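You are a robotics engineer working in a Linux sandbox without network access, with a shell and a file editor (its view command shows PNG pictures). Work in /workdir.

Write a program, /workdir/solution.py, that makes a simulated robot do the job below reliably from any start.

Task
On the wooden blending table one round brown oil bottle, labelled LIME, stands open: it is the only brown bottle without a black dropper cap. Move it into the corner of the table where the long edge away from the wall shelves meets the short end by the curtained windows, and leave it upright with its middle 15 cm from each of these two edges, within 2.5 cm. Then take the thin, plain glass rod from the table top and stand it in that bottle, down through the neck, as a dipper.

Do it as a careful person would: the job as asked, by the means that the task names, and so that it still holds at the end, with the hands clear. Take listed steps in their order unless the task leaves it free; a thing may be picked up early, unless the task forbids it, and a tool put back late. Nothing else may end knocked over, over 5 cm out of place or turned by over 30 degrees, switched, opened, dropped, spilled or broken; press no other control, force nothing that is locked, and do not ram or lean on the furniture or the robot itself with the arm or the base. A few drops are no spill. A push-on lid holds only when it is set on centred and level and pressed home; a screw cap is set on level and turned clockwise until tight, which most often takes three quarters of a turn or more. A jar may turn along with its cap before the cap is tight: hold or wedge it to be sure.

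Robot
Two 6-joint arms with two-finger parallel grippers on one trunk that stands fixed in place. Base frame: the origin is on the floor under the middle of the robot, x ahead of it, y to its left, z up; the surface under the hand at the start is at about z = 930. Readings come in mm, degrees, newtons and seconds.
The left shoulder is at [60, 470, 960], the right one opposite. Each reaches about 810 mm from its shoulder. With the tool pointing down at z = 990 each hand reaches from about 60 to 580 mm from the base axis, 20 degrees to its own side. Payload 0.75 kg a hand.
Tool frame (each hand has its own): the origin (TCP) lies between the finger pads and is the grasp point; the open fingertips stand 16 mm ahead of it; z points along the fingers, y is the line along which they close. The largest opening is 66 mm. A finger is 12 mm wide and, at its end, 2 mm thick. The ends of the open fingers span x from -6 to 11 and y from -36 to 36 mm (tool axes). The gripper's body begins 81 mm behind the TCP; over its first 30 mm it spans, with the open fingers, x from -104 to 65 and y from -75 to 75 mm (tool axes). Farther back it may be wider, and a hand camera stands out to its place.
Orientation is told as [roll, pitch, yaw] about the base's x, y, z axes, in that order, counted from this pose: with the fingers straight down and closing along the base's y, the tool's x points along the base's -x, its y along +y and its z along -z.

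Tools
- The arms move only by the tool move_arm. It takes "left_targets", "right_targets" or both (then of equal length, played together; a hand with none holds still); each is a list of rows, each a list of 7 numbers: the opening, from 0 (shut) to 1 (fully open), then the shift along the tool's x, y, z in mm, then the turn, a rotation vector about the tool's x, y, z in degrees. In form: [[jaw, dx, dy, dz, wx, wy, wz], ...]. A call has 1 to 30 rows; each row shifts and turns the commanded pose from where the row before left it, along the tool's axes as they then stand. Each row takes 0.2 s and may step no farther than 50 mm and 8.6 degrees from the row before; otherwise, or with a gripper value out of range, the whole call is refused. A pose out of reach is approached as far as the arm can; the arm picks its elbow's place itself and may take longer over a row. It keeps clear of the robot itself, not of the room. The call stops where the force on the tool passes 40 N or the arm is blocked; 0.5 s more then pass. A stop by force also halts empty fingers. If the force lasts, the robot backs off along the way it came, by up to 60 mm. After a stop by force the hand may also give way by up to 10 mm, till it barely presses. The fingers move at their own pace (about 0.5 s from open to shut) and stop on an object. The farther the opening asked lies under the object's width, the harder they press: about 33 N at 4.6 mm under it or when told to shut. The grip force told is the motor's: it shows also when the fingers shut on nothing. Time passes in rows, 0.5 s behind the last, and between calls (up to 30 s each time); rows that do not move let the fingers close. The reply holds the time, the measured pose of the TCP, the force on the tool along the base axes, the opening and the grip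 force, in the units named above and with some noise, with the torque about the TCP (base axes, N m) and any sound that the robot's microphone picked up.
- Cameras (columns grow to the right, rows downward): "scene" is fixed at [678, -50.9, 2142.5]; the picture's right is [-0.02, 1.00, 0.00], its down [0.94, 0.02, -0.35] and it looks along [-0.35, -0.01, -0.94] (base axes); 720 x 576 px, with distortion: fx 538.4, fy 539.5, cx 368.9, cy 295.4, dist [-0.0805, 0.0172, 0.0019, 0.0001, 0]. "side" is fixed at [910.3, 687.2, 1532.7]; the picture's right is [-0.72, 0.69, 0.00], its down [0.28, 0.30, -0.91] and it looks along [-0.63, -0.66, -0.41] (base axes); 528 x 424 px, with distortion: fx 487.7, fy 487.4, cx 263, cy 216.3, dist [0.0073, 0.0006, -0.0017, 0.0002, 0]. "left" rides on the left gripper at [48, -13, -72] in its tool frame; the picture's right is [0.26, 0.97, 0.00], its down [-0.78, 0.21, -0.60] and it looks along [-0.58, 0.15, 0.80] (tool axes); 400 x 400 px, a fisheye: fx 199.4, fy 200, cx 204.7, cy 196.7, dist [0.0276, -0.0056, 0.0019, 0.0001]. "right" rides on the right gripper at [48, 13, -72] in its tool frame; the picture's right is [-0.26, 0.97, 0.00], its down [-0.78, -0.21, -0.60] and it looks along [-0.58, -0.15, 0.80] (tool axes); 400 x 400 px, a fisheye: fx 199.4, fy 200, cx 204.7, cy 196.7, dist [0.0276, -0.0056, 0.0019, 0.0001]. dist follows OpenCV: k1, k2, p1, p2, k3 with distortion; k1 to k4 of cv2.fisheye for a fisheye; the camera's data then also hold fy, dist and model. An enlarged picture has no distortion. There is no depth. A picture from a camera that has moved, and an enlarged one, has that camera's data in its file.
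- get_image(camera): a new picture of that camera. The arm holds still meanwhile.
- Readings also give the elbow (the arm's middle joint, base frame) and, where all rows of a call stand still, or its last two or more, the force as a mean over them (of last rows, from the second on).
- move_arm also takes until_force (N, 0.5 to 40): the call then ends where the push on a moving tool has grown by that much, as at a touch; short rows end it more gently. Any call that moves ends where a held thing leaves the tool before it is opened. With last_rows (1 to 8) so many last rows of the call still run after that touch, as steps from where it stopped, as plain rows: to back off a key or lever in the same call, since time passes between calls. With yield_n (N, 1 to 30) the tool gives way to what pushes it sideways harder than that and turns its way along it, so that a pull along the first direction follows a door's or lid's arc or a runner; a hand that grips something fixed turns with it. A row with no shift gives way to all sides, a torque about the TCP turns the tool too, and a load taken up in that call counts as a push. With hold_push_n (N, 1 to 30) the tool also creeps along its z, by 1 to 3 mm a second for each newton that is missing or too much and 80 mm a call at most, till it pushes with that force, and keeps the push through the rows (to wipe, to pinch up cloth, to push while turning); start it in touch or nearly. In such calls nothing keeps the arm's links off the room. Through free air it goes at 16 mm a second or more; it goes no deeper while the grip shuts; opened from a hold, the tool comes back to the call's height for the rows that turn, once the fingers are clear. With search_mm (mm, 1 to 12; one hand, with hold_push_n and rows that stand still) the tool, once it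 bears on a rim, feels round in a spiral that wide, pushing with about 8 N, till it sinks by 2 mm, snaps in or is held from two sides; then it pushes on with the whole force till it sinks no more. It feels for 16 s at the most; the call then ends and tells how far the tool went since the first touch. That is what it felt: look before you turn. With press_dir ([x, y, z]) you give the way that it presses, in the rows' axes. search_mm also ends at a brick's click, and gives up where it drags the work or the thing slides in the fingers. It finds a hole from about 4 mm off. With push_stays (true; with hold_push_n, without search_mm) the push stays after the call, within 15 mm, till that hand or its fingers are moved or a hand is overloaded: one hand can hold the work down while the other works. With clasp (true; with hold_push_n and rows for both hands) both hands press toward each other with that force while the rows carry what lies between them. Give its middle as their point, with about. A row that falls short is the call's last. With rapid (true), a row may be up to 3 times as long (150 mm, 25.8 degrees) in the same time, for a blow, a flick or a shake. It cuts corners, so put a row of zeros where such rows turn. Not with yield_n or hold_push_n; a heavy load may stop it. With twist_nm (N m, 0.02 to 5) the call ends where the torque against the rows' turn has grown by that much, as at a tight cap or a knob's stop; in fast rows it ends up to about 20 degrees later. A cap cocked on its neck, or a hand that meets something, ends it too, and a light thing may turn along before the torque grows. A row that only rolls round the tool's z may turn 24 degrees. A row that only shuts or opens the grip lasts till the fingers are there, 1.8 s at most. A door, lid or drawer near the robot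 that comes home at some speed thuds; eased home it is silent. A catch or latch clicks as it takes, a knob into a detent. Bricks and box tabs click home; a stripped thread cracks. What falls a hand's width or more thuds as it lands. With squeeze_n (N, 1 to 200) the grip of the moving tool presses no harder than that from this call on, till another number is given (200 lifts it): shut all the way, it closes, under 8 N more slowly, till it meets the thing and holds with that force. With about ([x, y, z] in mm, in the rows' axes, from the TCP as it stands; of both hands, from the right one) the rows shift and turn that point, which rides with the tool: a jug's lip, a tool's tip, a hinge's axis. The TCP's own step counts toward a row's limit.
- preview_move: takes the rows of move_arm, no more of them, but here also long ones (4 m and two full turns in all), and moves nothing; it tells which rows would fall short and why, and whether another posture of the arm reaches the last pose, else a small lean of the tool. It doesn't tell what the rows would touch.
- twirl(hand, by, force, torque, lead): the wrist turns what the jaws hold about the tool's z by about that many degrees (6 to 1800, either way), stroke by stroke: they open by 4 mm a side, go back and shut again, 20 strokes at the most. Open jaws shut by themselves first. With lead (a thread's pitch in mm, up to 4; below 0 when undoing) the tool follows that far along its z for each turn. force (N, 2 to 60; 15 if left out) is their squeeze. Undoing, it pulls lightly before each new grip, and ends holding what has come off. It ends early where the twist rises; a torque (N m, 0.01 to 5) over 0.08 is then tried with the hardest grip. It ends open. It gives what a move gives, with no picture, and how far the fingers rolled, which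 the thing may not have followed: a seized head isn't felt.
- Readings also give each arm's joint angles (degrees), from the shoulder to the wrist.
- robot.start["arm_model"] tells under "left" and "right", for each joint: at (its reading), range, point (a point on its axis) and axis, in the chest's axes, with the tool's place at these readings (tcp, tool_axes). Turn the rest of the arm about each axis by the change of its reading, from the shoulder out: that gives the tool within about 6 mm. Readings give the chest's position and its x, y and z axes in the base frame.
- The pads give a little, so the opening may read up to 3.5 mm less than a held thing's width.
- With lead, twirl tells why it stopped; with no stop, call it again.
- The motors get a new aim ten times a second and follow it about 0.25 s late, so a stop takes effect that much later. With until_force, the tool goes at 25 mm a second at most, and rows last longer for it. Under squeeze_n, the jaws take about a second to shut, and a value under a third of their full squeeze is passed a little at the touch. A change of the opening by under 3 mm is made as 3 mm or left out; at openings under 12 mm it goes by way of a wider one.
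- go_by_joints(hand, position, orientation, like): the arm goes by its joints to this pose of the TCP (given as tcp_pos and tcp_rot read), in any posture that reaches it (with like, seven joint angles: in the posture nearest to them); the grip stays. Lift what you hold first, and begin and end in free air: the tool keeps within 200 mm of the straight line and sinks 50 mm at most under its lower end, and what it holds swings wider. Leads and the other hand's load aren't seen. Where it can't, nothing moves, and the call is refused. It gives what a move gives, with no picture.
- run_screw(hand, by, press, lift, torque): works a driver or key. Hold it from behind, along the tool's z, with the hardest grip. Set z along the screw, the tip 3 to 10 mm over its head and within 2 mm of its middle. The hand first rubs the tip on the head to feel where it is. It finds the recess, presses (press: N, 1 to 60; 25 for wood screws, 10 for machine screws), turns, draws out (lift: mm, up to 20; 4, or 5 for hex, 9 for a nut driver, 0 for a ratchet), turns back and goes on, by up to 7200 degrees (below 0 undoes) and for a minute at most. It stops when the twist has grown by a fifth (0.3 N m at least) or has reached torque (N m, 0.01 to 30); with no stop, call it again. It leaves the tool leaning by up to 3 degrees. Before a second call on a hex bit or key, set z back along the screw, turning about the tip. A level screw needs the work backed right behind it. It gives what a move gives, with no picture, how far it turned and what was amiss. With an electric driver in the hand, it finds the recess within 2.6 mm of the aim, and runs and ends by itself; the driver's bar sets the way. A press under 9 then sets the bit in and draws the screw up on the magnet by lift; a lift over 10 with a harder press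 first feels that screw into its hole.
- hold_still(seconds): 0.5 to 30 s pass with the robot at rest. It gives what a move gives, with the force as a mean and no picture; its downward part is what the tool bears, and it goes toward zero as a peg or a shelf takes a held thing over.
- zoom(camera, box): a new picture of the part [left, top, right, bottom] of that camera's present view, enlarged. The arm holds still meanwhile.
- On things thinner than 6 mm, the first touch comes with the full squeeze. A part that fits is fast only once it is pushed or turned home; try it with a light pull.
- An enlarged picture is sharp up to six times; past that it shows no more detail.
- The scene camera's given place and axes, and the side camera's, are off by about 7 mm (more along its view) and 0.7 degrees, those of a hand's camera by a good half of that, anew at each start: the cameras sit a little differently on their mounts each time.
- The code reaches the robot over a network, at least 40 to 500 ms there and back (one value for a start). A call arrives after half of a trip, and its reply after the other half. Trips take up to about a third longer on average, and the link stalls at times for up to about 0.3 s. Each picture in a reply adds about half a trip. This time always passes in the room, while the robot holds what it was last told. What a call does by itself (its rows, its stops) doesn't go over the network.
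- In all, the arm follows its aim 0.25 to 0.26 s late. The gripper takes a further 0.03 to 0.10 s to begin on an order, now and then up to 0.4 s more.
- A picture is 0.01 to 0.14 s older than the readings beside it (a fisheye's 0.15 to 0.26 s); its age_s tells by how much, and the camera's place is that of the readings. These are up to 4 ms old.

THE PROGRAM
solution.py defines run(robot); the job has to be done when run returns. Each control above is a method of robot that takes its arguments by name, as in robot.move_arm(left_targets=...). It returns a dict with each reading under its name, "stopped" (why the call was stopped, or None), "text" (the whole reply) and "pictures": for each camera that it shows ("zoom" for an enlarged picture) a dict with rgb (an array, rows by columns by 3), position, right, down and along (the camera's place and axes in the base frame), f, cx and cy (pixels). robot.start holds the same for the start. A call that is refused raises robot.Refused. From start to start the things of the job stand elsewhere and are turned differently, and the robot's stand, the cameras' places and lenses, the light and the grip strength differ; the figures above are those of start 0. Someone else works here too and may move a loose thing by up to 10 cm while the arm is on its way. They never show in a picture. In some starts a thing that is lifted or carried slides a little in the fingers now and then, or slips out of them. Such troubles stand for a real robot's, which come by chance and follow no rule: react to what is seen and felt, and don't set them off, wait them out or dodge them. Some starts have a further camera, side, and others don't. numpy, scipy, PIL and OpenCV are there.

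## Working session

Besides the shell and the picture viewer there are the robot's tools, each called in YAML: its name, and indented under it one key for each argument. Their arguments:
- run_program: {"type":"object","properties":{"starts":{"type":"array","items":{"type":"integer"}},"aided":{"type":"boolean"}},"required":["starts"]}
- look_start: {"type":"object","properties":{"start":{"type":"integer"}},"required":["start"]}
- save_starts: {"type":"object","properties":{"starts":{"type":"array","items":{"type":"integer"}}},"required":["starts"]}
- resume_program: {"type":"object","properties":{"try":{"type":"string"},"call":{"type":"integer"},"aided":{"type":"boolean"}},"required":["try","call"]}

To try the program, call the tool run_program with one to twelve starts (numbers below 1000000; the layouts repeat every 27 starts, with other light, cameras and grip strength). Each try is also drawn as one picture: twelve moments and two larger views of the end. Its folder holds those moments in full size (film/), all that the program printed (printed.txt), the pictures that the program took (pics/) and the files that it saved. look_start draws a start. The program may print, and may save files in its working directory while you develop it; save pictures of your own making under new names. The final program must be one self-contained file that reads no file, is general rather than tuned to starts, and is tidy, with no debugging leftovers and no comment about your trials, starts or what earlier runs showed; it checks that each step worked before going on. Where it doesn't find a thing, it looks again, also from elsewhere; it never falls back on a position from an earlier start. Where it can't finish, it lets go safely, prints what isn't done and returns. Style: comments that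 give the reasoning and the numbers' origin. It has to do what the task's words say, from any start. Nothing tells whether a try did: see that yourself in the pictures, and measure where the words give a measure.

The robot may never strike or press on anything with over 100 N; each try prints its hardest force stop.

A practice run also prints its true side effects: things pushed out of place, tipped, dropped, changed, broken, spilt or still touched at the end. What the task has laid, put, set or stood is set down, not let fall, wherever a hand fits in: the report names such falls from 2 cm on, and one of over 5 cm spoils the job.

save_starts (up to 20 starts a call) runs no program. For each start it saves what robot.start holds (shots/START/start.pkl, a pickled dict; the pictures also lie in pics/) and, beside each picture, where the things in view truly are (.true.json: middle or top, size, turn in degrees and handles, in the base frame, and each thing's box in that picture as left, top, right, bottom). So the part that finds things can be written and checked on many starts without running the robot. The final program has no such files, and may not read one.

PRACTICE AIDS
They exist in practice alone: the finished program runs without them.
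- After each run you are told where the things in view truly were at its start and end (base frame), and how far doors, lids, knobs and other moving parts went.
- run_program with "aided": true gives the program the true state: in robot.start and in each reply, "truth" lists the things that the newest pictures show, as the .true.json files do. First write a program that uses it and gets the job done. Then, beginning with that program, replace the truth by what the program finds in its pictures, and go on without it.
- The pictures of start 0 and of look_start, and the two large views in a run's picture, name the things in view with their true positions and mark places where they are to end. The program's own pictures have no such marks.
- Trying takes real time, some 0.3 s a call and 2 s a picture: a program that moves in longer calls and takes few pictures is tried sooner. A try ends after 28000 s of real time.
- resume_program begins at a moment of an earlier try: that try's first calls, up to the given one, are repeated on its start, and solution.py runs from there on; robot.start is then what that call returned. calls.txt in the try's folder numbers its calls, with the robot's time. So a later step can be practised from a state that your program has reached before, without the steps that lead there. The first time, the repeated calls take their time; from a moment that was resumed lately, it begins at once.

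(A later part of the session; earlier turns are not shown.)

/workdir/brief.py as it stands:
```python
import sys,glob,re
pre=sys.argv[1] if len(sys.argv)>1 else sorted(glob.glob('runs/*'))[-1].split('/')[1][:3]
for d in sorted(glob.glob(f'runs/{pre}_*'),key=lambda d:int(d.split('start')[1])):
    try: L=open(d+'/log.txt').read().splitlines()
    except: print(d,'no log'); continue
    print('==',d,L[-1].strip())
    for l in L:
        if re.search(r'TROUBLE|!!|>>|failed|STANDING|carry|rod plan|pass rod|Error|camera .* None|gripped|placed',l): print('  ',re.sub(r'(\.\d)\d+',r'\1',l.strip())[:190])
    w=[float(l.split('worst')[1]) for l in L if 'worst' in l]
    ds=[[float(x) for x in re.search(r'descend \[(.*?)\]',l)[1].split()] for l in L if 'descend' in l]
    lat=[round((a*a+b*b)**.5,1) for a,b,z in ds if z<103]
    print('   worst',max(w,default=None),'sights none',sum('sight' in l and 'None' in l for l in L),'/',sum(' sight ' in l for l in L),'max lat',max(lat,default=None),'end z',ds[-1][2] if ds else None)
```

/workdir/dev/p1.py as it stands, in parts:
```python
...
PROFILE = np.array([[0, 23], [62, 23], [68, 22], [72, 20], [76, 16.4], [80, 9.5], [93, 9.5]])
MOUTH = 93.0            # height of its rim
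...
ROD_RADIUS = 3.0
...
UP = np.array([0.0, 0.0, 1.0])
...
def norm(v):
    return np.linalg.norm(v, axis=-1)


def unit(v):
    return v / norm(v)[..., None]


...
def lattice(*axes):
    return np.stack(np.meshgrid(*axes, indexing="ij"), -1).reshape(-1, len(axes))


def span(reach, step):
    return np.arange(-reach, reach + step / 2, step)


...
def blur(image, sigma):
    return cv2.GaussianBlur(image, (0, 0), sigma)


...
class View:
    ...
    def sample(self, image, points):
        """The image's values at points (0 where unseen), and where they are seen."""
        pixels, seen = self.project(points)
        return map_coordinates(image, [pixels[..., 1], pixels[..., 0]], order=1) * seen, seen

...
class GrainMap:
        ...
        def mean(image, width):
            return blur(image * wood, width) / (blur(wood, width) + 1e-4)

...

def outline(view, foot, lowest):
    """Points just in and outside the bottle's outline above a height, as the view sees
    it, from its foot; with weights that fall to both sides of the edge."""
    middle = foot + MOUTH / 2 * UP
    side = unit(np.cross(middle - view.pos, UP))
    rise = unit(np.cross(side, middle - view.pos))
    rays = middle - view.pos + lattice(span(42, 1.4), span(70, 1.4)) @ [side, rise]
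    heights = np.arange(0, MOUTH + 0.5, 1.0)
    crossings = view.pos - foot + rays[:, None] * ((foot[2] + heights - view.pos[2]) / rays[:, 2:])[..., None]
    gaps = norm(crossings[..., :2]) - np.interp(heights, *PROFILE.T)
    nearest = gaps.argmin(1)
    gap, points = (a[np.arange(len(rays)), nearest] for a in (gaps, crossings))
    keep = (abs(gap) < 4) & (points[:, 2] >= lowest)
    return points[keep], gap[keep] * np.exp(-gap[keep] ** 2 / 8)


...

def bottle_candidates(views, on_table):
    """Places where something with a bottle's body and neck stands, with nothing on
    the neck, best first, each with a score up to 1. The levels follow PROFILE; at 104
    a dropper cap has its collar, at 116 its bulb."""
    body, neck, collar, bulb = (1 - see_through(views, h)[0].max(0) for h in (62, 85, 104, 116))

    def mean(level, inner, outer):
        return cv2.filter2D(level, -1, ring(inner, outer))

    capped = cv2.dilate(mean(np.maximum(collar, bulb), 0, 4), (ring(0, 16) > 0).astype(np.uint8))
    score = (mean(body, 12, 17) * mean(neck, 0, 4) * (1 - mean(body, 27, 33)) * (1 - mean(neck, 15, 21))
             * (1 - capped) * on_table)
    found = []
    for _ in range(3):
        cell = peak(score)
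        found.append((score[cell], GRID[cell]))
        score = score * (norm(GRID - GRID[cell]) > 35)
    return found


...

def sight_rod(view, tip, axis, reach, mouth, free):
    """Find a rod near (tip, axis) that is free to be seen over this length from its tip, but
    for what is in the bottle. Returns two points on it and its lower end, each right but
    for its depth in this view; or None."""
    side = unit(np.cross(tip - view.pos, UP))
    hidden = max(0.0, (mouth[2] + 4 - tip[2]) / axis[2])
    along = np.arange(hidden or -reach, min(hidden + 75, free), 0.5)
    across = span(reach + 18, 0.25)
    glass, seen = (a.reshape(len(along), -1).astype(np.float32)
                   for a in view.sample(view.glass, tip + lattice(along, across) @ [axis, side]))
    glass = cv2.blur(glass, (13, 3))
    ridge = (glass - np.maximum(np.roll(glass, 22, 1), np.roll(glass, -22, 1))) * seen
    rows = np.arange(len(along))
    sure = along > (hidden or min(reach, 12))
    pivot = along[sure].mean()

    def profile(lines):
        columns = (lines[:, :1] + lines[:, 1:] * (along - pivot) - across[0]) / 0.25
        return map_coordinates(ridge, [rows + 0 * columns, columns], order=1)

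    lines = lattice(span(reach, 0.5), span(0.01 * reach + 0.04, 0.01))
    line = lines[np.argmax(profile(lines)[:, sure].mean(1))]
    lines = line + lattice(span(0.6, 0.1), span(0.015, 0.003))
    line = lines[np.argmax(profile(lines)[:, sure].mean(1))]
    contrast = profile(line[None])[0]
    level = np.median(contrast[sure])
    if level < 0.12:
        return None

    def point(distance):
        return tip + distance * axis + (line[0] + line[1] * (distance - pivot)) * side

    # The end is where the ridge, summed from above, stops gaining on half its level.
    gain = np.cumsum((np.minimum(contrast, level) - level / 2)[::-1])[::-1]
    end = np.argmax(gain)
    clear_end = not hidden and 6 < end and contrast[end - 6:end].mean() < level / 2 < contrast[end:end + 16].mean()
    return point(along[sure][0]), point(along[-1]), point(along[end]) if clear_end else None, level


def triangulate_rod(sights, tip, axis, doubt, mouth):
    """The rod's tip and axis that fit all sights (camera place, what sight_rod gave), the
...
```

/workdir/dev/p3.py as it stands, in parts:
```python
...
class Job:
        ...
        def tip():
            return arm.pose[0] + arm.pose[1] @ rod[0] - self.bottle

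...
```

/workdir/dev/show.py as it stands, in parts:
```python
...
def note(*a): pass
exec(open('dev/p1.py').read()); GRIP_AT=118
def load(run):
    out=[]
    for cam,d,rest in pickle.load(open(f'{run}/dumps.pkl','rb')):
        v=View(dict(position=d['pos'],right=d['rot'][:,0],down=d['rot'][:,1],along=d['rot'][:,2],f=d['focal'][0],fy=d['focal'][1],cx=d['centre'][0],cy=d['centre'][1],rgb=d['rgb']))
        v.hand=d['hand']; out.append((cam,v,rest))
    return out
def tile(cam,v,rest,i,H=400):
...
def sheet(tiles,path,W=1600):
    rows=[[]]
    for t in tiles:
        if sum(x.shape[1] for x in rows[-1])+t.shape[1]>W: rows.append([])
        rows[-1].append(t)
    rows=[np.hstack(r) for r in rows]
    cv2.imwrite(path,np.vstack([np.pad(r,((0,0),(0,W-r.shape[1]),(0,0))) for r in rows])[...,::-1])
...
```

```bash
cd /workdir && python3 brief.py
```

```text
== runs/013_start0 204.5 #129 real 317
   57.0 #31 carry left merit 22.9 tilt 55 -20.3 -13.2 [469.6 -24.8 930. ] to [388.3 160.6 930. ]
   78.0 #41 gripped 41.6 [ 1.7  0.2 -0.2]
   96.3 #56 placed [ 4.4 -0.9 -0.6] 41.6
   101.3 #60 rod plan 24.5 right -0.5 10 -30.0
   131.9 #80 gripped 4.5 [ 0.4 -1.5 -4.3] 33.0
   182.0 #123 STANDING 0.7
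   worst 0.4 sights none 0 / 12 max lat 1.5 end z 7.0
== runs/013_start2 123.9 #59 real 171
   61.8 #31   look failed left
   123.9 #59   look failed left
   worst None sights none 0 / 0 max lat None end z None
== runs/013_start3 219.2 #142 real 347
   59.0 #31 carry left merit 24.6 tilt 35 -55.4 -46.1 [415.2 -47.2 930. ] to [374.3 142.6 930. ]
   80.2 #41 gripped 41.9 [-1.  -1.3 -1.3]
   98.9 #56 placed [ 4.  -1.2 -2.9] 41.5
   104.2 #60 rod plan 24.7 right -0.5 10 -35.0
   134.6 #80 gripped 4.7 [-0.4  4.9  4.9] 33.2
   195.7 #136 STANDING 2.6
   worst 1.2 sights none 6 / 18 max lat 1.6 end z 6.2
== runs/013_start4 334.0 #168 real 525
   73.5 #31 carry right merit 23.8 tilt 45 17.2 50.8 [ 558. -156.  930.] to [450.  10. 930.]
   103.9 #42 gripped 41.7 [0.5 0.3 0.3]
   129.6 #58 placed [2.  3.3 0.6] 41.6
   136.0 #62 carry left merit 23.6 tilt 45 -34.1 -53.3 [454.4  13.6 930. ] to [489.7 130.1 930. ]
   162.5 #73 gripped 41.9 [-0.3  0.1 -1.3]
   187.9 #89 placed [-0.2 -0.1 -0.4] 41.9
   194.2 #93 rod plan 20.3 right -0.5 15 15.0
   228.8 #111 gripped 4.3 [-0.9 -1.3  1. ] 32.6
   307.7 #162 STANDING 3.1
   worst 0.4 sights none 0 / 12 max lat 2.0 end z 8.1
== runs/013_start9 1284.3 #649 real 1959
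   65.4 #31 carry left merit 24.3 tilt 25 -47.9 -25.8 [456.   30.8 930. ] to [433.5 288.9 930. ]
   87.1 #41 gripped 44.4 [ 1.4 -0.2 -2.1]
   104.3 #53 placed [ 1.3 -3.3 -1. ] 44.0
   109.0 #57 rod plan 8.6 left -0.5 25 55.0
   131.8 #72 gripped 4.4 [-0.8  0.5  2.4] 33.0
   191.6 #103 TROUBLE the rod and the bottle's neck were not seen from two sides
   276.8 #141 rod plan 6.6 left -1.0 25 55.0
   302.6 #157 gripped 4.8 [-1.  -0.2  2.9] 33.1
   363.9 #189 TROUBLE the rod and the bottle's neck were not seen from two sides
   449.1 #227 rod plan 7.5 left -1.5 25 55.0
   462.6 #234 TROUBLE the rod does not lie where it was seen
   547.7 #271 rod plan 24.9 left 354.5 10 45.0
   573.3 #287 gripped 4.8 [-0.8  2.   3.6] 32.9
   635.9 #320 TROUBLE the rod and the bottle's neck were not seen from two sides
   720.7 #358 rod plan 24.9 left 354.0 10 45.0
   746.1 #374 gripped 4.8 [-0.9  2.9  2.4] 32.8
   808.7 #407 TROUBLE the rod and the bottle's neck were not seen from two sides
   893.2 #445 rod plan 24.9 left 353.5 10 45.0
   917.5 #460 gripped 4.8 [ 0.5 -0.1  3.8] 32.9
   979.6 #492 TROUBLE the rod and the bottle's neck were not seen from two sides
   1042.1 #521 rod plan 24.9 left 353.5 10 45.0
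   1066.9 #536 gripped 4.8 [1.4 0.5 1.9] 33.4
   1131.2 #570 TROUBLE the rod and the bottle's neck were not seen from two sides
   1193.5 #599 rod plan 24.9 left 353.5 10 45.0
   1221.4 #616 gripped 4.8 [2.  1.6 1.7] 33.2
   1284.3 #649 TROUBLE the rod and the bottle's neck were not seen from two sides
   worst 2.1 sights none 7 / 26 max lat None end z None
== runs/013_start16 250.4 #149 real 398
   64.5 #31 carry right merit 22.9 tilt 55 8.1 89.5 [ 485.2 -135.6  930. ] to [367.1  51.5 930. ]
   92.2 #42 gripped 41.8 [ 1.1  0.2 -0.1]
   118.7 #60 placed [ 2.8  3.5 -0.9] 41.8
   124.1 #64 rod plan 24.9 right -0.5 10 -40.0
   150.7 #82 gripped 4.6 [0.  1.4 0.7] 30.0
   225.3 #143 STANDING 3.0
   worst 11.8 sights none 0 / 18 max lat 2.2 end z 5.3
== runs/013_start17 108.1 #63 real 169
   57.1 #31 carry right merit 11.3 tilt 35 34.5 60.6 [ 497.6 -169.2  930. ] to [330.  10. 930.]
   82.4 #42 gripped 42.9 [ 0.4  0.6 -1.9]
   103.7 #59 placed [ 1.6  4.7 -2. ] 42.9
   108.1 #63 carry left merit 24.6 tilt 35 -59.3 -41.9 [330.4  14.4 930. ] to [370.8 191.3 930. ]
   worst None sights none 0 / 0 max lat None end z None
== runs/013_start20 279.0 #163 real 441
   58.6 #31 carry left merit 22.4 tilt 55 -27.1 -6.3 [562.   15.6 930. ] to [446.5 185.4 930. ]
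   80.1 #41 gripped 41.2 [ 1.9 -1.4  1.8]
   100.3 #57 placed [2.7 1.8 0.9] 41.2
   104.6 #61 rod plan 7.0 right -0.5 15 10.0
   134.0 #79 gripped 4.5 [-0.6  1.4  0.6] 32.9
   251.7 #157 STANDING 2.9
   worst 1.8 sights none 4 / 18 max lat 1.5 end z 7.0
```

```bash
cd /workdir && head -14 runs/013_start2/log.txt | cut -c1-150; sed -n '/stations/,/TROUBLE/p' runs/013_start9/log.txt | head -24 | cut -c1-190; sed -n '/stations/,$p' runs/013_start16/log.txt | grep -v descend | head -16| cut -c1-190; cat > /tmp/s.py <<'E'
import sys; sys.argv=['x']
exec(open('dev/show.py').read().split("if __name__")[0])
T=[]
for st,idx in ((9,range(6)),(16,range(3)),(3,range(3)),(20,range(3))):
    d=load(f'runs/013_start{st}'); T+=[tile(*d[i],f'{st}:{i}',H=360) for i in idx]
import glob
T.append(cv2.resize(cv2.imread(sorted(glob.glob('runs/013_start2/pics/*left.png'))[3])[...,::-1],(360,360)))
sheet(T,'v/a.png',W=1800)
E
python3 /tmp/s.py
```

```text
  12.3 #11   look right at [ 299. -420. 1146.] shift [  1.3 -19.3  -3.2] turn [-1.7  0.9  0. ]
  18.0 #14   look right at [ 503. -328. 1154.] shift [  3.4 -15.5  -3.4] turn [-1.6  1.2  0.6]
  28.1 #18   look right at [ 274. -156. 1151.] shift [  2.8 -20.2   1.2] turn [-2.  -2.  -0.9]
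  33.5 #21   look right at [ 347. -199. 1151.] shift [  0.5 -20.6   0.9] turn [-2.7 -0.7 -0.6]
  33.5 #21   camera right [-0.4 -5.6 -0.8]
  33.5 #21   look right at [ 346. -194. 1150.] shift [  0.2 -15.    0. ] turn [-2.7 -0.7 -0.6]
  46.8 #25   look left at [ 293.   43. 1151.] shift [-4.4 -7.9  2.2] turn [-0.  -0.6  0.7]
  54.7 #28   look left at [ 494.  152. 1148.] shift [ 1.  -6.3  0.5] turn [ 0.2 -0.3  1.1]
  61.8 #31   look failed left
  74.7 #39   look right at [ 296. -416. 1143.] shift [ -2.5 -15.3  -4.5] turn [-1.5  1.   0.3]
  80.4 #42   look right at [ 499. -344. 1156.] shift [ -1.9 -14.3  -4. ] turn [-1.5  1.3  0.6]
  90.7 #46   look right at [ 281. -165. 1152.] shift [  1.9 -14.6   0.2] turn [-2.1 -1.8 -1. ]
  96.0 #49   look right at [ 349. -215. 1151.] shift [  0.1 -15.1   0.2] turn [-2.8 -0.6 -0.6]
 108.8 #53   look left at [ 293.   45. 1148.] shift [-4.2 -8.   1.9] turn [ 0.1 -0.6  0.7]
 133.1 #73 stations [84.]
 141.9 #75 upright 4.4 [53.9, 3.4, 0.0, 119.0, -115.2, 94.6, 124.8]
 141.9 #76   sight scene [-0.4  1.6  0. ] [0.94] (0.67, True)
 141.9 #77   sight side [ 3.2 -8.   0. ] [0.] None
 141.9 #77   rod [  5.7  -5.6 124. ] [-0.03 -0.    1.  ] was [ -3.8   2.5 129.9] sd [1.49 7.31] worst 0.1
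 151.5 #81   look right at [ 406.  -26. 1225.] shift [-2.9 -8.4 -1.5] turn [-1.9 -3.   0.8]
 151.5 #82   sight right [-1.6  6.   0. ] [0.81] (0.32, True)
 151.5 #82   rod [  7.9 -15.6 138.9] [-0.05  0.04  1.  ] was [ -3.8   2.5 129.9] sd [0.44 1.74] worst 0.7
 172.3 #89   look left at [ 428.  -13. 1000.] shift [ 1.6 -7.6  1.8] turn [1.9 1.8 3.7]
 174.2 #90   lower [ 2.7 -0.3 22.9] 0 [ 14.9 -25.5   4.2]
 175.5 #91   lower [-1.2 -0.1 14.2] 0 [ 15.2 -23.3   2.3]
 176.8 #92   lower [-0.8 -0.8 10.7] 0 [ 11.4 -20.9   2.6]
 178.1 #93   lower [-0.9 -0.6  4.3] 0 [ 11.6 -21.2   3.4]
 179.4 #94   lower [-1.   0.4  5.4] 4 [ 3.9 -5.6  0.7]
 180.7 #95   lower [-0.6  0.2  6.2] 10 [-9.4 13.9 -3.1]
 182.0 #96   lower [1.5 0.1 6.1] 16 [-7.  11.8  0.2]
 183.3 #97   lower [ 1.9 -0.5  3.9] 0 [ 2.5 -4.2  9.4]
 184.6 #98   lower [ 2.  -0.5  3.9] 4 [ 2.  -3.1  9.7]
 185.9 #99   lower [ 1.9 -0.6  3.8] 8 [  8.2 -15.2  15.5]
 187.2 #100   lower [ 1.8 -0.5  3.8] 12 [ 10.8 -15.9  18.8]
 191.6 #103 TROUBLE the rod and the bottle's neck were not seen from two sides
 303.9 #158 stations [84.]
 312.8 #160 upright 4.8 [53.8, 3.8, 0.0, 119.0, -115.5, 94.9, 124.8]
 312.8 #161   sight scene [0.  0.4 0. ] [0.92] (0.69, True)
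 153.5 #84 stations [-103.  -63.  -53.  -43.  -33.]
 162.5 #86 upright 4.6 [74.1, 22.8, 0.0, 78.9, -110.4, 59.6, 108.2]
 162.5 #87   sight scene [-0.4 -3.2  0. ] [0.93] (0.92, True)
 162.5 #88   sight side [ 3.6 -6.4  0. ] [0.77] (0.94, True)
 162.5 #88   rod [  7.3 -14.9 135.5] [0.   0.06 1.  ] was [ -2.6  -1.1 143.4] sd [0.5  0.85] worst 0.6
 173.8 #92   look left at [ 155.  200. 1230.] shift [-15.5  -2.7  14.2] turn [-1.6 -5.5 -0.7]
 173.8 #93   sight left [-0.4 -2.4  0. ] [0.91] (0.96, True)
 173.8 #93   rod [  8.5 -14.8 149.3] [-0.01  0.08  1.  ] was [ -2.6  -1.1 143.4] sd [0.49 0.61] worst 11.8
 176.1 #94   settle right [2.4 1.8 4.9] [ 0.3 -0.  -0.2] [ 1.3 -1.3  4.9]
 177.4 #95   settle right [ 1.3  0.8 -1.3] [ 0.2  0.  -0.2] [1.7 4.4 4.9]
 177.4 #96   sight scene [ 0.  -2.8  0. ] [0.89] (0.92, False)
 177.4 #97   sight side [ 4.  -6.8  0. ] [0.77] (0.83, False)
 177.4 #98   sight left [-1.6 -1.2  0. ] [0.91] (0.72, False)
 177.4 #98   rod [  0.4   0.5 120.3] [ 0.01 -0.02  1.  ] was [  1.2   1.  121.7] sd [0.48 0.61] worst 1.4
 182.4 #102   sight scene [ 0.  -2.8  0. ] [0.88] (0.94, False)
 182.4 #103   sight side [ 4.  -6.8  0. ] [0.77] (0.83, True)
```

View /workdir/v/a.png

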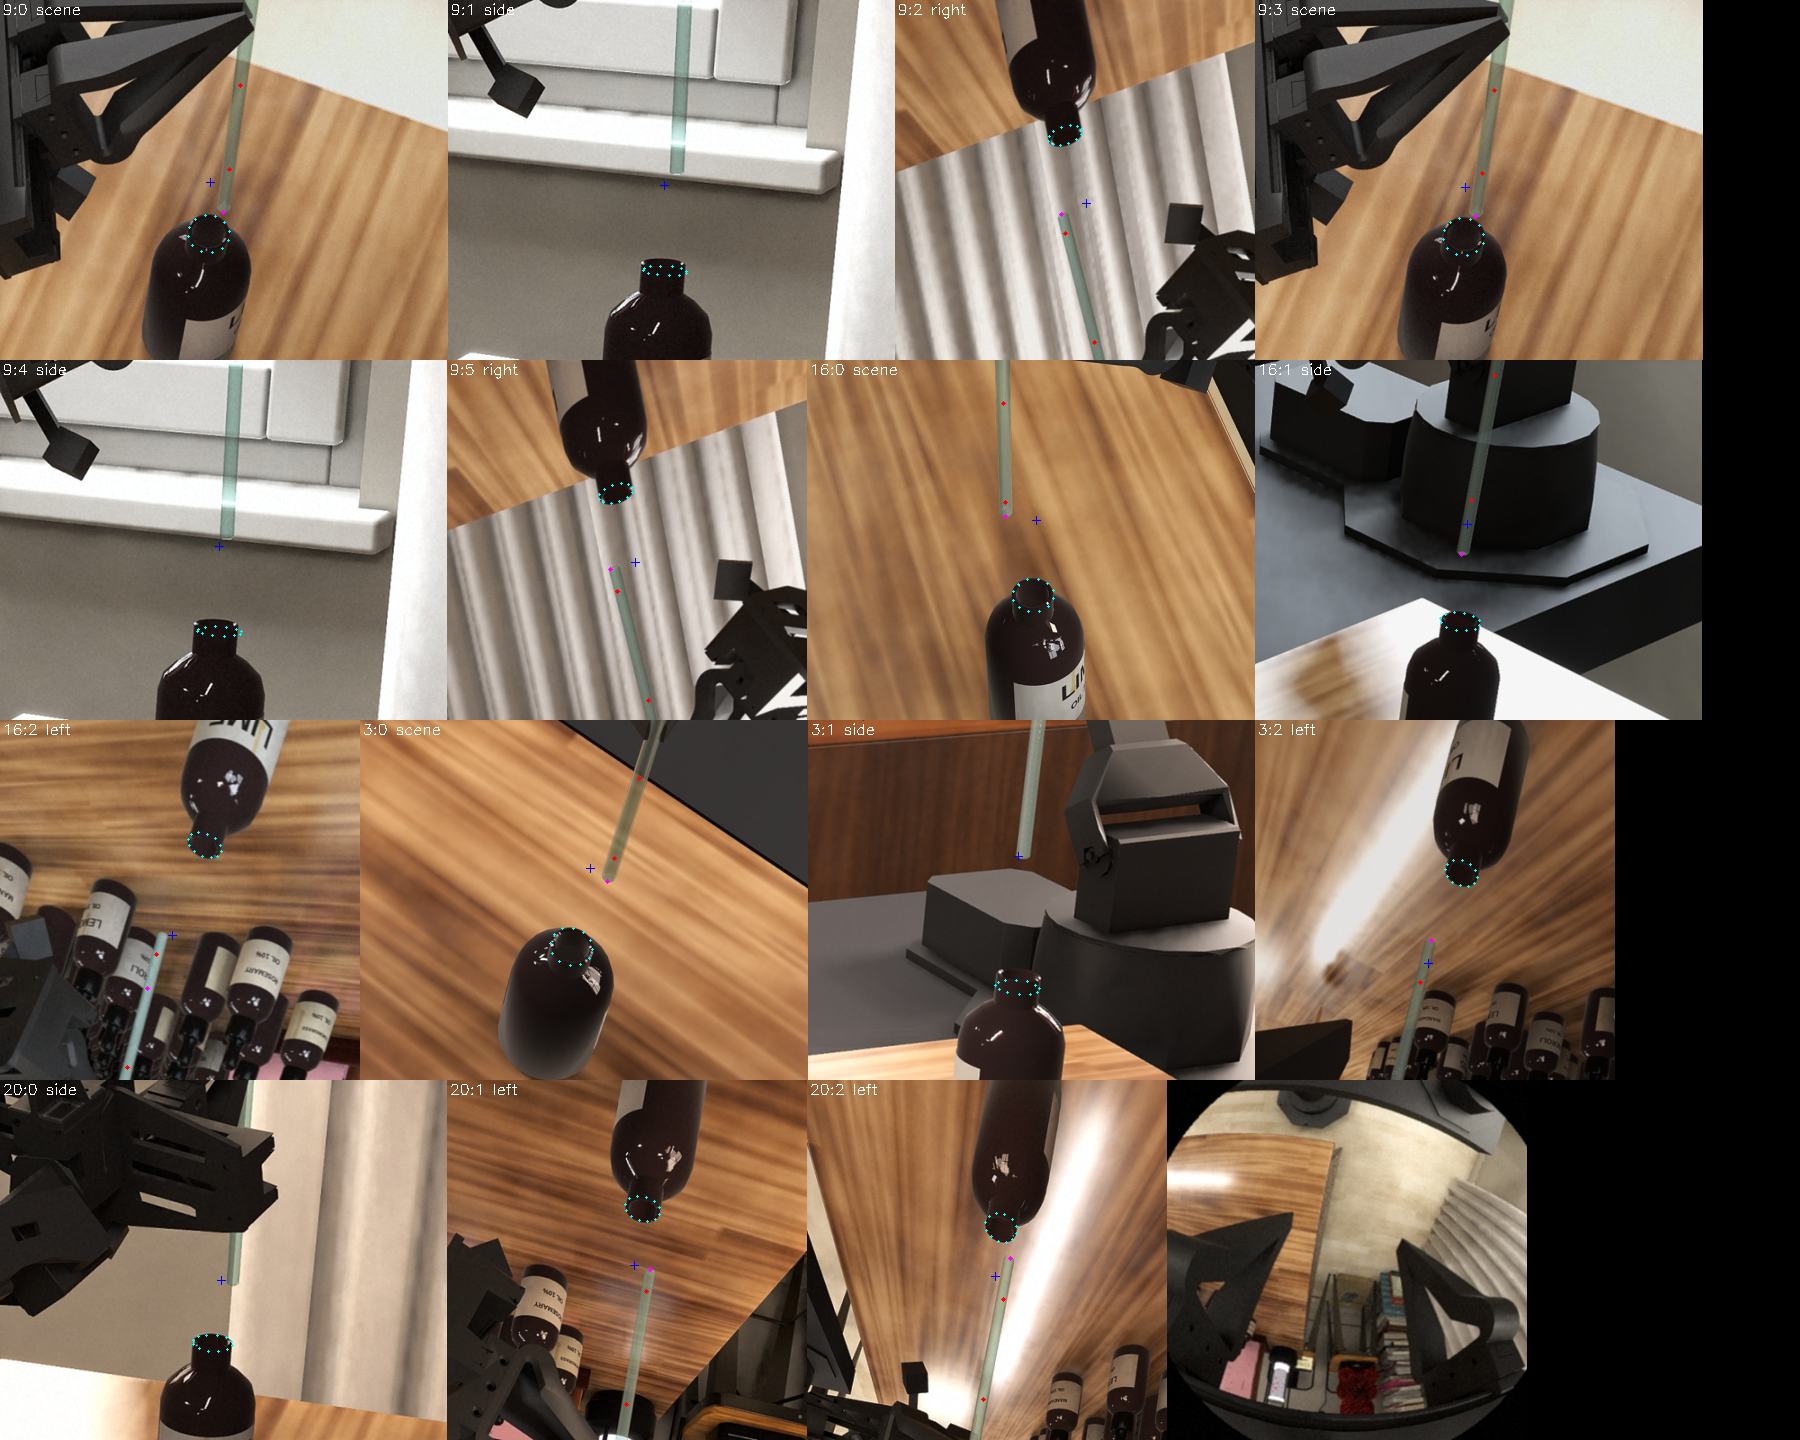

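```bash
cd /workdir && python3 - <<'E'
s=open('dev/p1.py').read()
old=s[s.index("def outline(view, foot, lowest):"):s.index("def bottle_candidates(")]
new='''def across_sight(view, point):
    """The level and the rising direction across the line of sight to the point."""
    side = unit(np.cross(point - view.pos, UP))
    return np.array([side, unit(np.cross(side, point - view.pos))])


def outline(view, foot, lowest):
    """Points just in and outside the bottle's outline above a height, as the view sees
    it, from its foot; with weights that fall to both sides of the edge."""
    middle = foot + MOUTH / 2 * UP
    rays = middle - view.pos + lattice(span(42, 1.4), span(70, 1.4)) @ across_sight(view, middle)
    heights = np.arange(0, MOUTH + 0.5, 1.0)
    crossings = view.pos - foot + rays[:, None] * ((foot[2] + heights - view.pos[2]) / rays[:, 2:])[..., None]
    gaps = norm(crossings[..., :2]) - np.interp(heights, *PROFILE.T)
    nearest = gaps.argmin(1)
    gap, points = (a[np.arange(len(rays)), nearest] for a in (gaps, crossings))
    keep = (abs(gap) < 4) & (points[:, 2] >= lowest)
    return points[keep], gap[keep] * np.exp(-gap[keep] ** 2 / 8)


def fit_outline(views, images, foot, reach, directions, lowest):
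    """Shift the open bottle along two directions until the images are darkest just inside
    its outline, against just outside. Returns its foot and that contrast's mean."""
    for shifts in (span(reach, 2), span(2, 0.4)):
        feet = foot + lattice(shifts, shifts) @ directions
        contrast = 0
        for view, image in zip(views, images):
            points, weights = outline(view, foot, lowest)
            values, seen = view.sample(image, feet[:, None] + points)
            for sign in (1, -1):
                w = np.maximum(sign * weights, 0)
                contrast += sign * (values * w).sum(1) / ((seen * w).sum(1) + 0.05 * w.sum() + 1e-9)
        foot = feet[np.argmax(contrast)]
    return foot, contrast.max() / len(views)


def fit_bottle(views, foot, reach):
    """Where near foot the open bottle stands, and its contrast (1: table all round it)."""
    return fit_outline(views, [view.table for view in views], foot, reach, np.eye(2, 3), lowest=0)


def fit_neck(view, foot):
    """By how much an enlarged view has the bottle's neck and shoulder off, across its sight,
    or None. Whatever is behind them, they are darker: by a log ratio of 0.3 to 1.5."""
    brightness = np.log(view.rgb[..., 1] + 8) - np.log(np.percentile(view.rgb[..., 1], 10) + 8)
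    seen, contrast = fit_outline([view], [brightness], foot, 10, across_sight(view, foot + MOUTH * UP), lowest=58)
    note("   neck", np.round(seen - foot, 1), round(contrast, 2))
    return seen - foot if contrast > 0.25 else None


'''
s=s.replace(old,new)
old=s[s.index("def sight_rod("):]
new='''def sight_rod(view, tip, axis, reach, mouth, free):
    """Find a rod near (tip, axis) that is free to be seen over this length from its tip, but
    for what is in the bottle. Returns two points on it and its lower end if that shows,
    each right but for its depth in this view; or None."""
    side = across_sight(view, tip)[0]
    hidden = max(0.0, (mouth[2] + 4 - tip[2]) / axis[2])
    along = np.arange(hidden or -reach - 8, min(hidden + 80, free), 0.5)
    across = span(1.6 * reach + 10, 0.25)
    r, g, b = cv2.split(np.log(blur(view.rgb, 1) + 12))
    # Before wood the glass is less red, before grey more green: a rise of 0.1 to 0.3 either
    # way, against both flanks 5 mm off. Each row counts up to 1, so no stretch outvotes the rest.
    ridges = []
    for tint in (g - r, 2 * g - r - b):
        strip, seen = (a.reshape(len(along), -1) for a in view.sample(tint, tip + lattice(along, across) @ [axis, side]))
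        middle, flank = cv2.blur(strip, (17, 3)), cv2.blur(strip, (9, 3))
        ridges.append((middle - np.maximum(np.roll(flank, 20, 1), np.roll(flank, -20, 1))) * seen)
    ridge = np.tanh(np.maximum(np.mean(ridges, 0), np.min(ridges, 0).clip(max=0) * 0) / 0.12)
    rows = np.arange(len(along))
    sure = along > (hidden or min(reach, 12))
    pivot = along[sure].mean()

    def profile(lines):
        columns = (lines[:, :1] + lines[:, 1:] * (along - pivot) - across[0]) / 0.25
        return map_coordinates(ridge, [rows + 0 * columns, columns], order=1)

    # A line is its offset at the pivot and its slope.
    lines = lattice(span(reach, 0.5), span(0.01 * reach + 0.04, 0.01))
    line = lines[np.argmax(profile(lines)[:, sure].mean(1))]
    lines = line + lattice(span(0.6, 0.1), span(0.015, 0.003))
    line = lines[np.argmax(profile(lines)[:, sure].mean(1))]
    contrast = profile(line[None])[0]
    level = contrast[sure].mean()
    if level < 0.4:
        return None

    def point(distance):
        return tip + distance * axis + (line[0] + line[1] * (distance - pivot)) * side

    # The rod ends where the contrast, summed from above, stops gaining on a third of its range.
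    end = np.argmax(np.cumsum((contrast - 0.35)[::-1])[::-1])
    shows = not hidden and end > 10 and contrast[end - 10:end].mean() < 0.3 and contrast[end:end + 20].mean() > 0.5
    # Seen from above, the end face reaches beyond its own middle.
    sight = unit(view.pos - tip)
    beyond = 0.7 * ROD_RADIUS * sight[2] / norm(sight[:2])
    return point(along[sure][0]), point(along[-1]), point(along[end] + beyond) if shows else None, level


def triangulate_rod(sights, tip, axis, doubt, mouth):
    """The rod's tip and axis that fit the sights (camera place, what sight_rod gave), and the
    covariance of its level place where it is nearest the mouth. The guess holds within doubt."""
    # Unknowns: the tip's shift, and the change of the axis along x and y.
    rows = list(np.diag(1 / np.r_[[doubt] * 3, [0.01 * doubt] * 2]))
    misses = [0.0] * 5
    for camera, (low, high, end, _) in sights:
        normal = unit(np.cross(low - camera, high - camera))
        for point in (low, high):
            distance = (point - tip) @ axis
            rows.append(np.r_[normal, distance * normal[:2]] / 0.5)     # a line is good to 0.5 mm
            misses.append((camera - tip - distance * axis) @ normal / 0.5)
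        if end is not None:
            upward = np.cross(normal, unit(end - camera))
            rows.append(np.r_[upward, 0, 0] / 1.5)                      # its end to 1.5 mm
            misses.append((end - tip) @ upward / 1.5)
    rows, misses = np.array(rows), np.array(misses)
    weights = np.ones(len(rows))
    for _ in range(12):     # what misses by over 3 deviations loses its say
        covariance = np.linalg.inv(rows.T @ (weights[:, None] * rows))
        change = covariance @ rows.T @ (weights * misses)
        weights[5:] = 1 / (1 + ((rows @ change - misses)[5:] / 3) ** 4)
    worst = abs(rows @ change - misses)[5:].max(initial=0)  #D
    level = np.c_[np.eye(2, 3), max(0, mouth[2] - tip[2]) * np.eye(2)]
    return tip + change[:3], unit(axis + np.r_[change[3:], 0]), level @ covariance @ level.T, worst
'''
s=s.replace(old,new).replace("np.tanh(np.maximum(np.mean(ridges, 0), np.min(ridges, 0).clip(max=0) * 0) / 0.12)","np.tanh(np.maximum(np.mean(ridges, 0), 0) / 0.12)")
open('dev/p1.py','w').write(s)
E
cat > dev/t11.py <<'E'
import sys; args=sys.argv[1:]
exec(open('dev/show.py').read().split("if __name__")[0])
import time
last=[]
def note(*a): last[:]=a
T=[]
for spec in args:
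    run,idx=spec.split(':'); d=load(glob.glob('runs/'+run.replace('_','_start'))[0])
    for i in (eval(f'[{idx}]') if idx else range(len(d))):
        cam,v,rest=d[i]; tip,axis,reach,mouth,old=rest[:5]; free=rest[5] if len(rest)>5 else 106
        off=fit_neck(v,mouth-MOUTH*UP)
        if off is not None: v.pos=v.pos-off
        f=sight_rod(v,tip,axis,reach,mouth,free)
        s=across_sight(v,tip)[0]
        print(run,i,cam,'neck',last[1],last[2],'rod',None if f is None else (round(float(f[3]),2),f[2] is not None and round(float(f[2][2]-930),1)), 'd', None if not(f and old) else [round(float((f[k]-old[k])@s),1) for k in (0,1)])
        T.append(tile(cam,v,(tip,axis,reach,mouth,f),f'{run}:{i}',H=360))
sheet(T[:20],'v/a.png',W=1800)
E
python3 dev/t11.py 013_9:0,1,2,5 013_16:0,1,2,3,4,5 013_3:0,1,2,4,7,16 013_20:0,1,2,9
```

```text
013_9 0 scene neck [ 0.1 -0.3 -0.2] 1.0 rod (0.87, 111.8) d [-0.1, -0.3]
013_9 1 side neck [-0.8 -0.2  0.4] 1.25 rod (0.85, 134.8) d None
013_9 2 right neck [-0.4  0.   0. ] 1.3 rod (0.85, 132.8) d [-0.3, -0.6]
013_9 5 right neck [-0.4  0.   0. ] 1.26 rod (0.86, 130.5) d [-1.2, 0.8]
013_16 0 scene neck [ 0.1  0.3 -0.2] 0.89 rod (0.91, 149.4) d [-0.0, 0.1]
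013_16 1 side neck [ 0.4  0.1 -0.4] 1.64 rod (0.81, 128.9) d [0.0, 0.1]
013_16 2 left neck [-0.2  0.1 -0.3] 0.75 rod (0.91, 145.4) d [-0.2, -0.3]
013_16 3 scene neck [0. 0. 0.] 0.92 rod (0.91, False) d [0.1, -0.3]
013_16 4 side neck [ 0.1 -0.1 -0.4] 1.72 rod (0.79, 110.2) d [0.2, 0.0]
013_16 5 left neck [-0.4 -0.2 -0.3] 0.74 rod (0.93, False) d [0.1, -0.0]
013_3 0 scene neck [ 0.3  0.1 -0.2] 1.15 rod (0.77, 150.9) d [0.3, 0.3]
013_3 1 side neck [-0.3 -0.2  0.4] 0.69 rod (0.72, 152.0) d None
013_3 2 left neck [-0.2  0.5 -0.6] 1.31 rod (0.76, 141.1) d [-0.2, 0.2]
013_3 4 side neck [-0.3 -0.2  0.4] 0.7 rod (0.95, 118.2) d None
013_3 7 side neck [-0.3 -0.2  0.4] 0.7 rod (0.92, 106.8) d None
013_3 16 side neck [0. 0. 0.] 0.76 rod (0.86, False) d None
013_20 0 side neck [0. 0. 0.] 1.41 rod None d None
013_20 1 left neck [-0.2 -0.  -0.3] 0.89 rod (0.96, 125.2) d [0.3, -0.3]
013_20 2 left neck [-0.   0.3 -0.3] 1.21 rod (0.72, 111.6) d [0.8, 0.4]
013_20 9 side neck [ 0.1 -0.5 -1.1] 1.28 rod None d None
```

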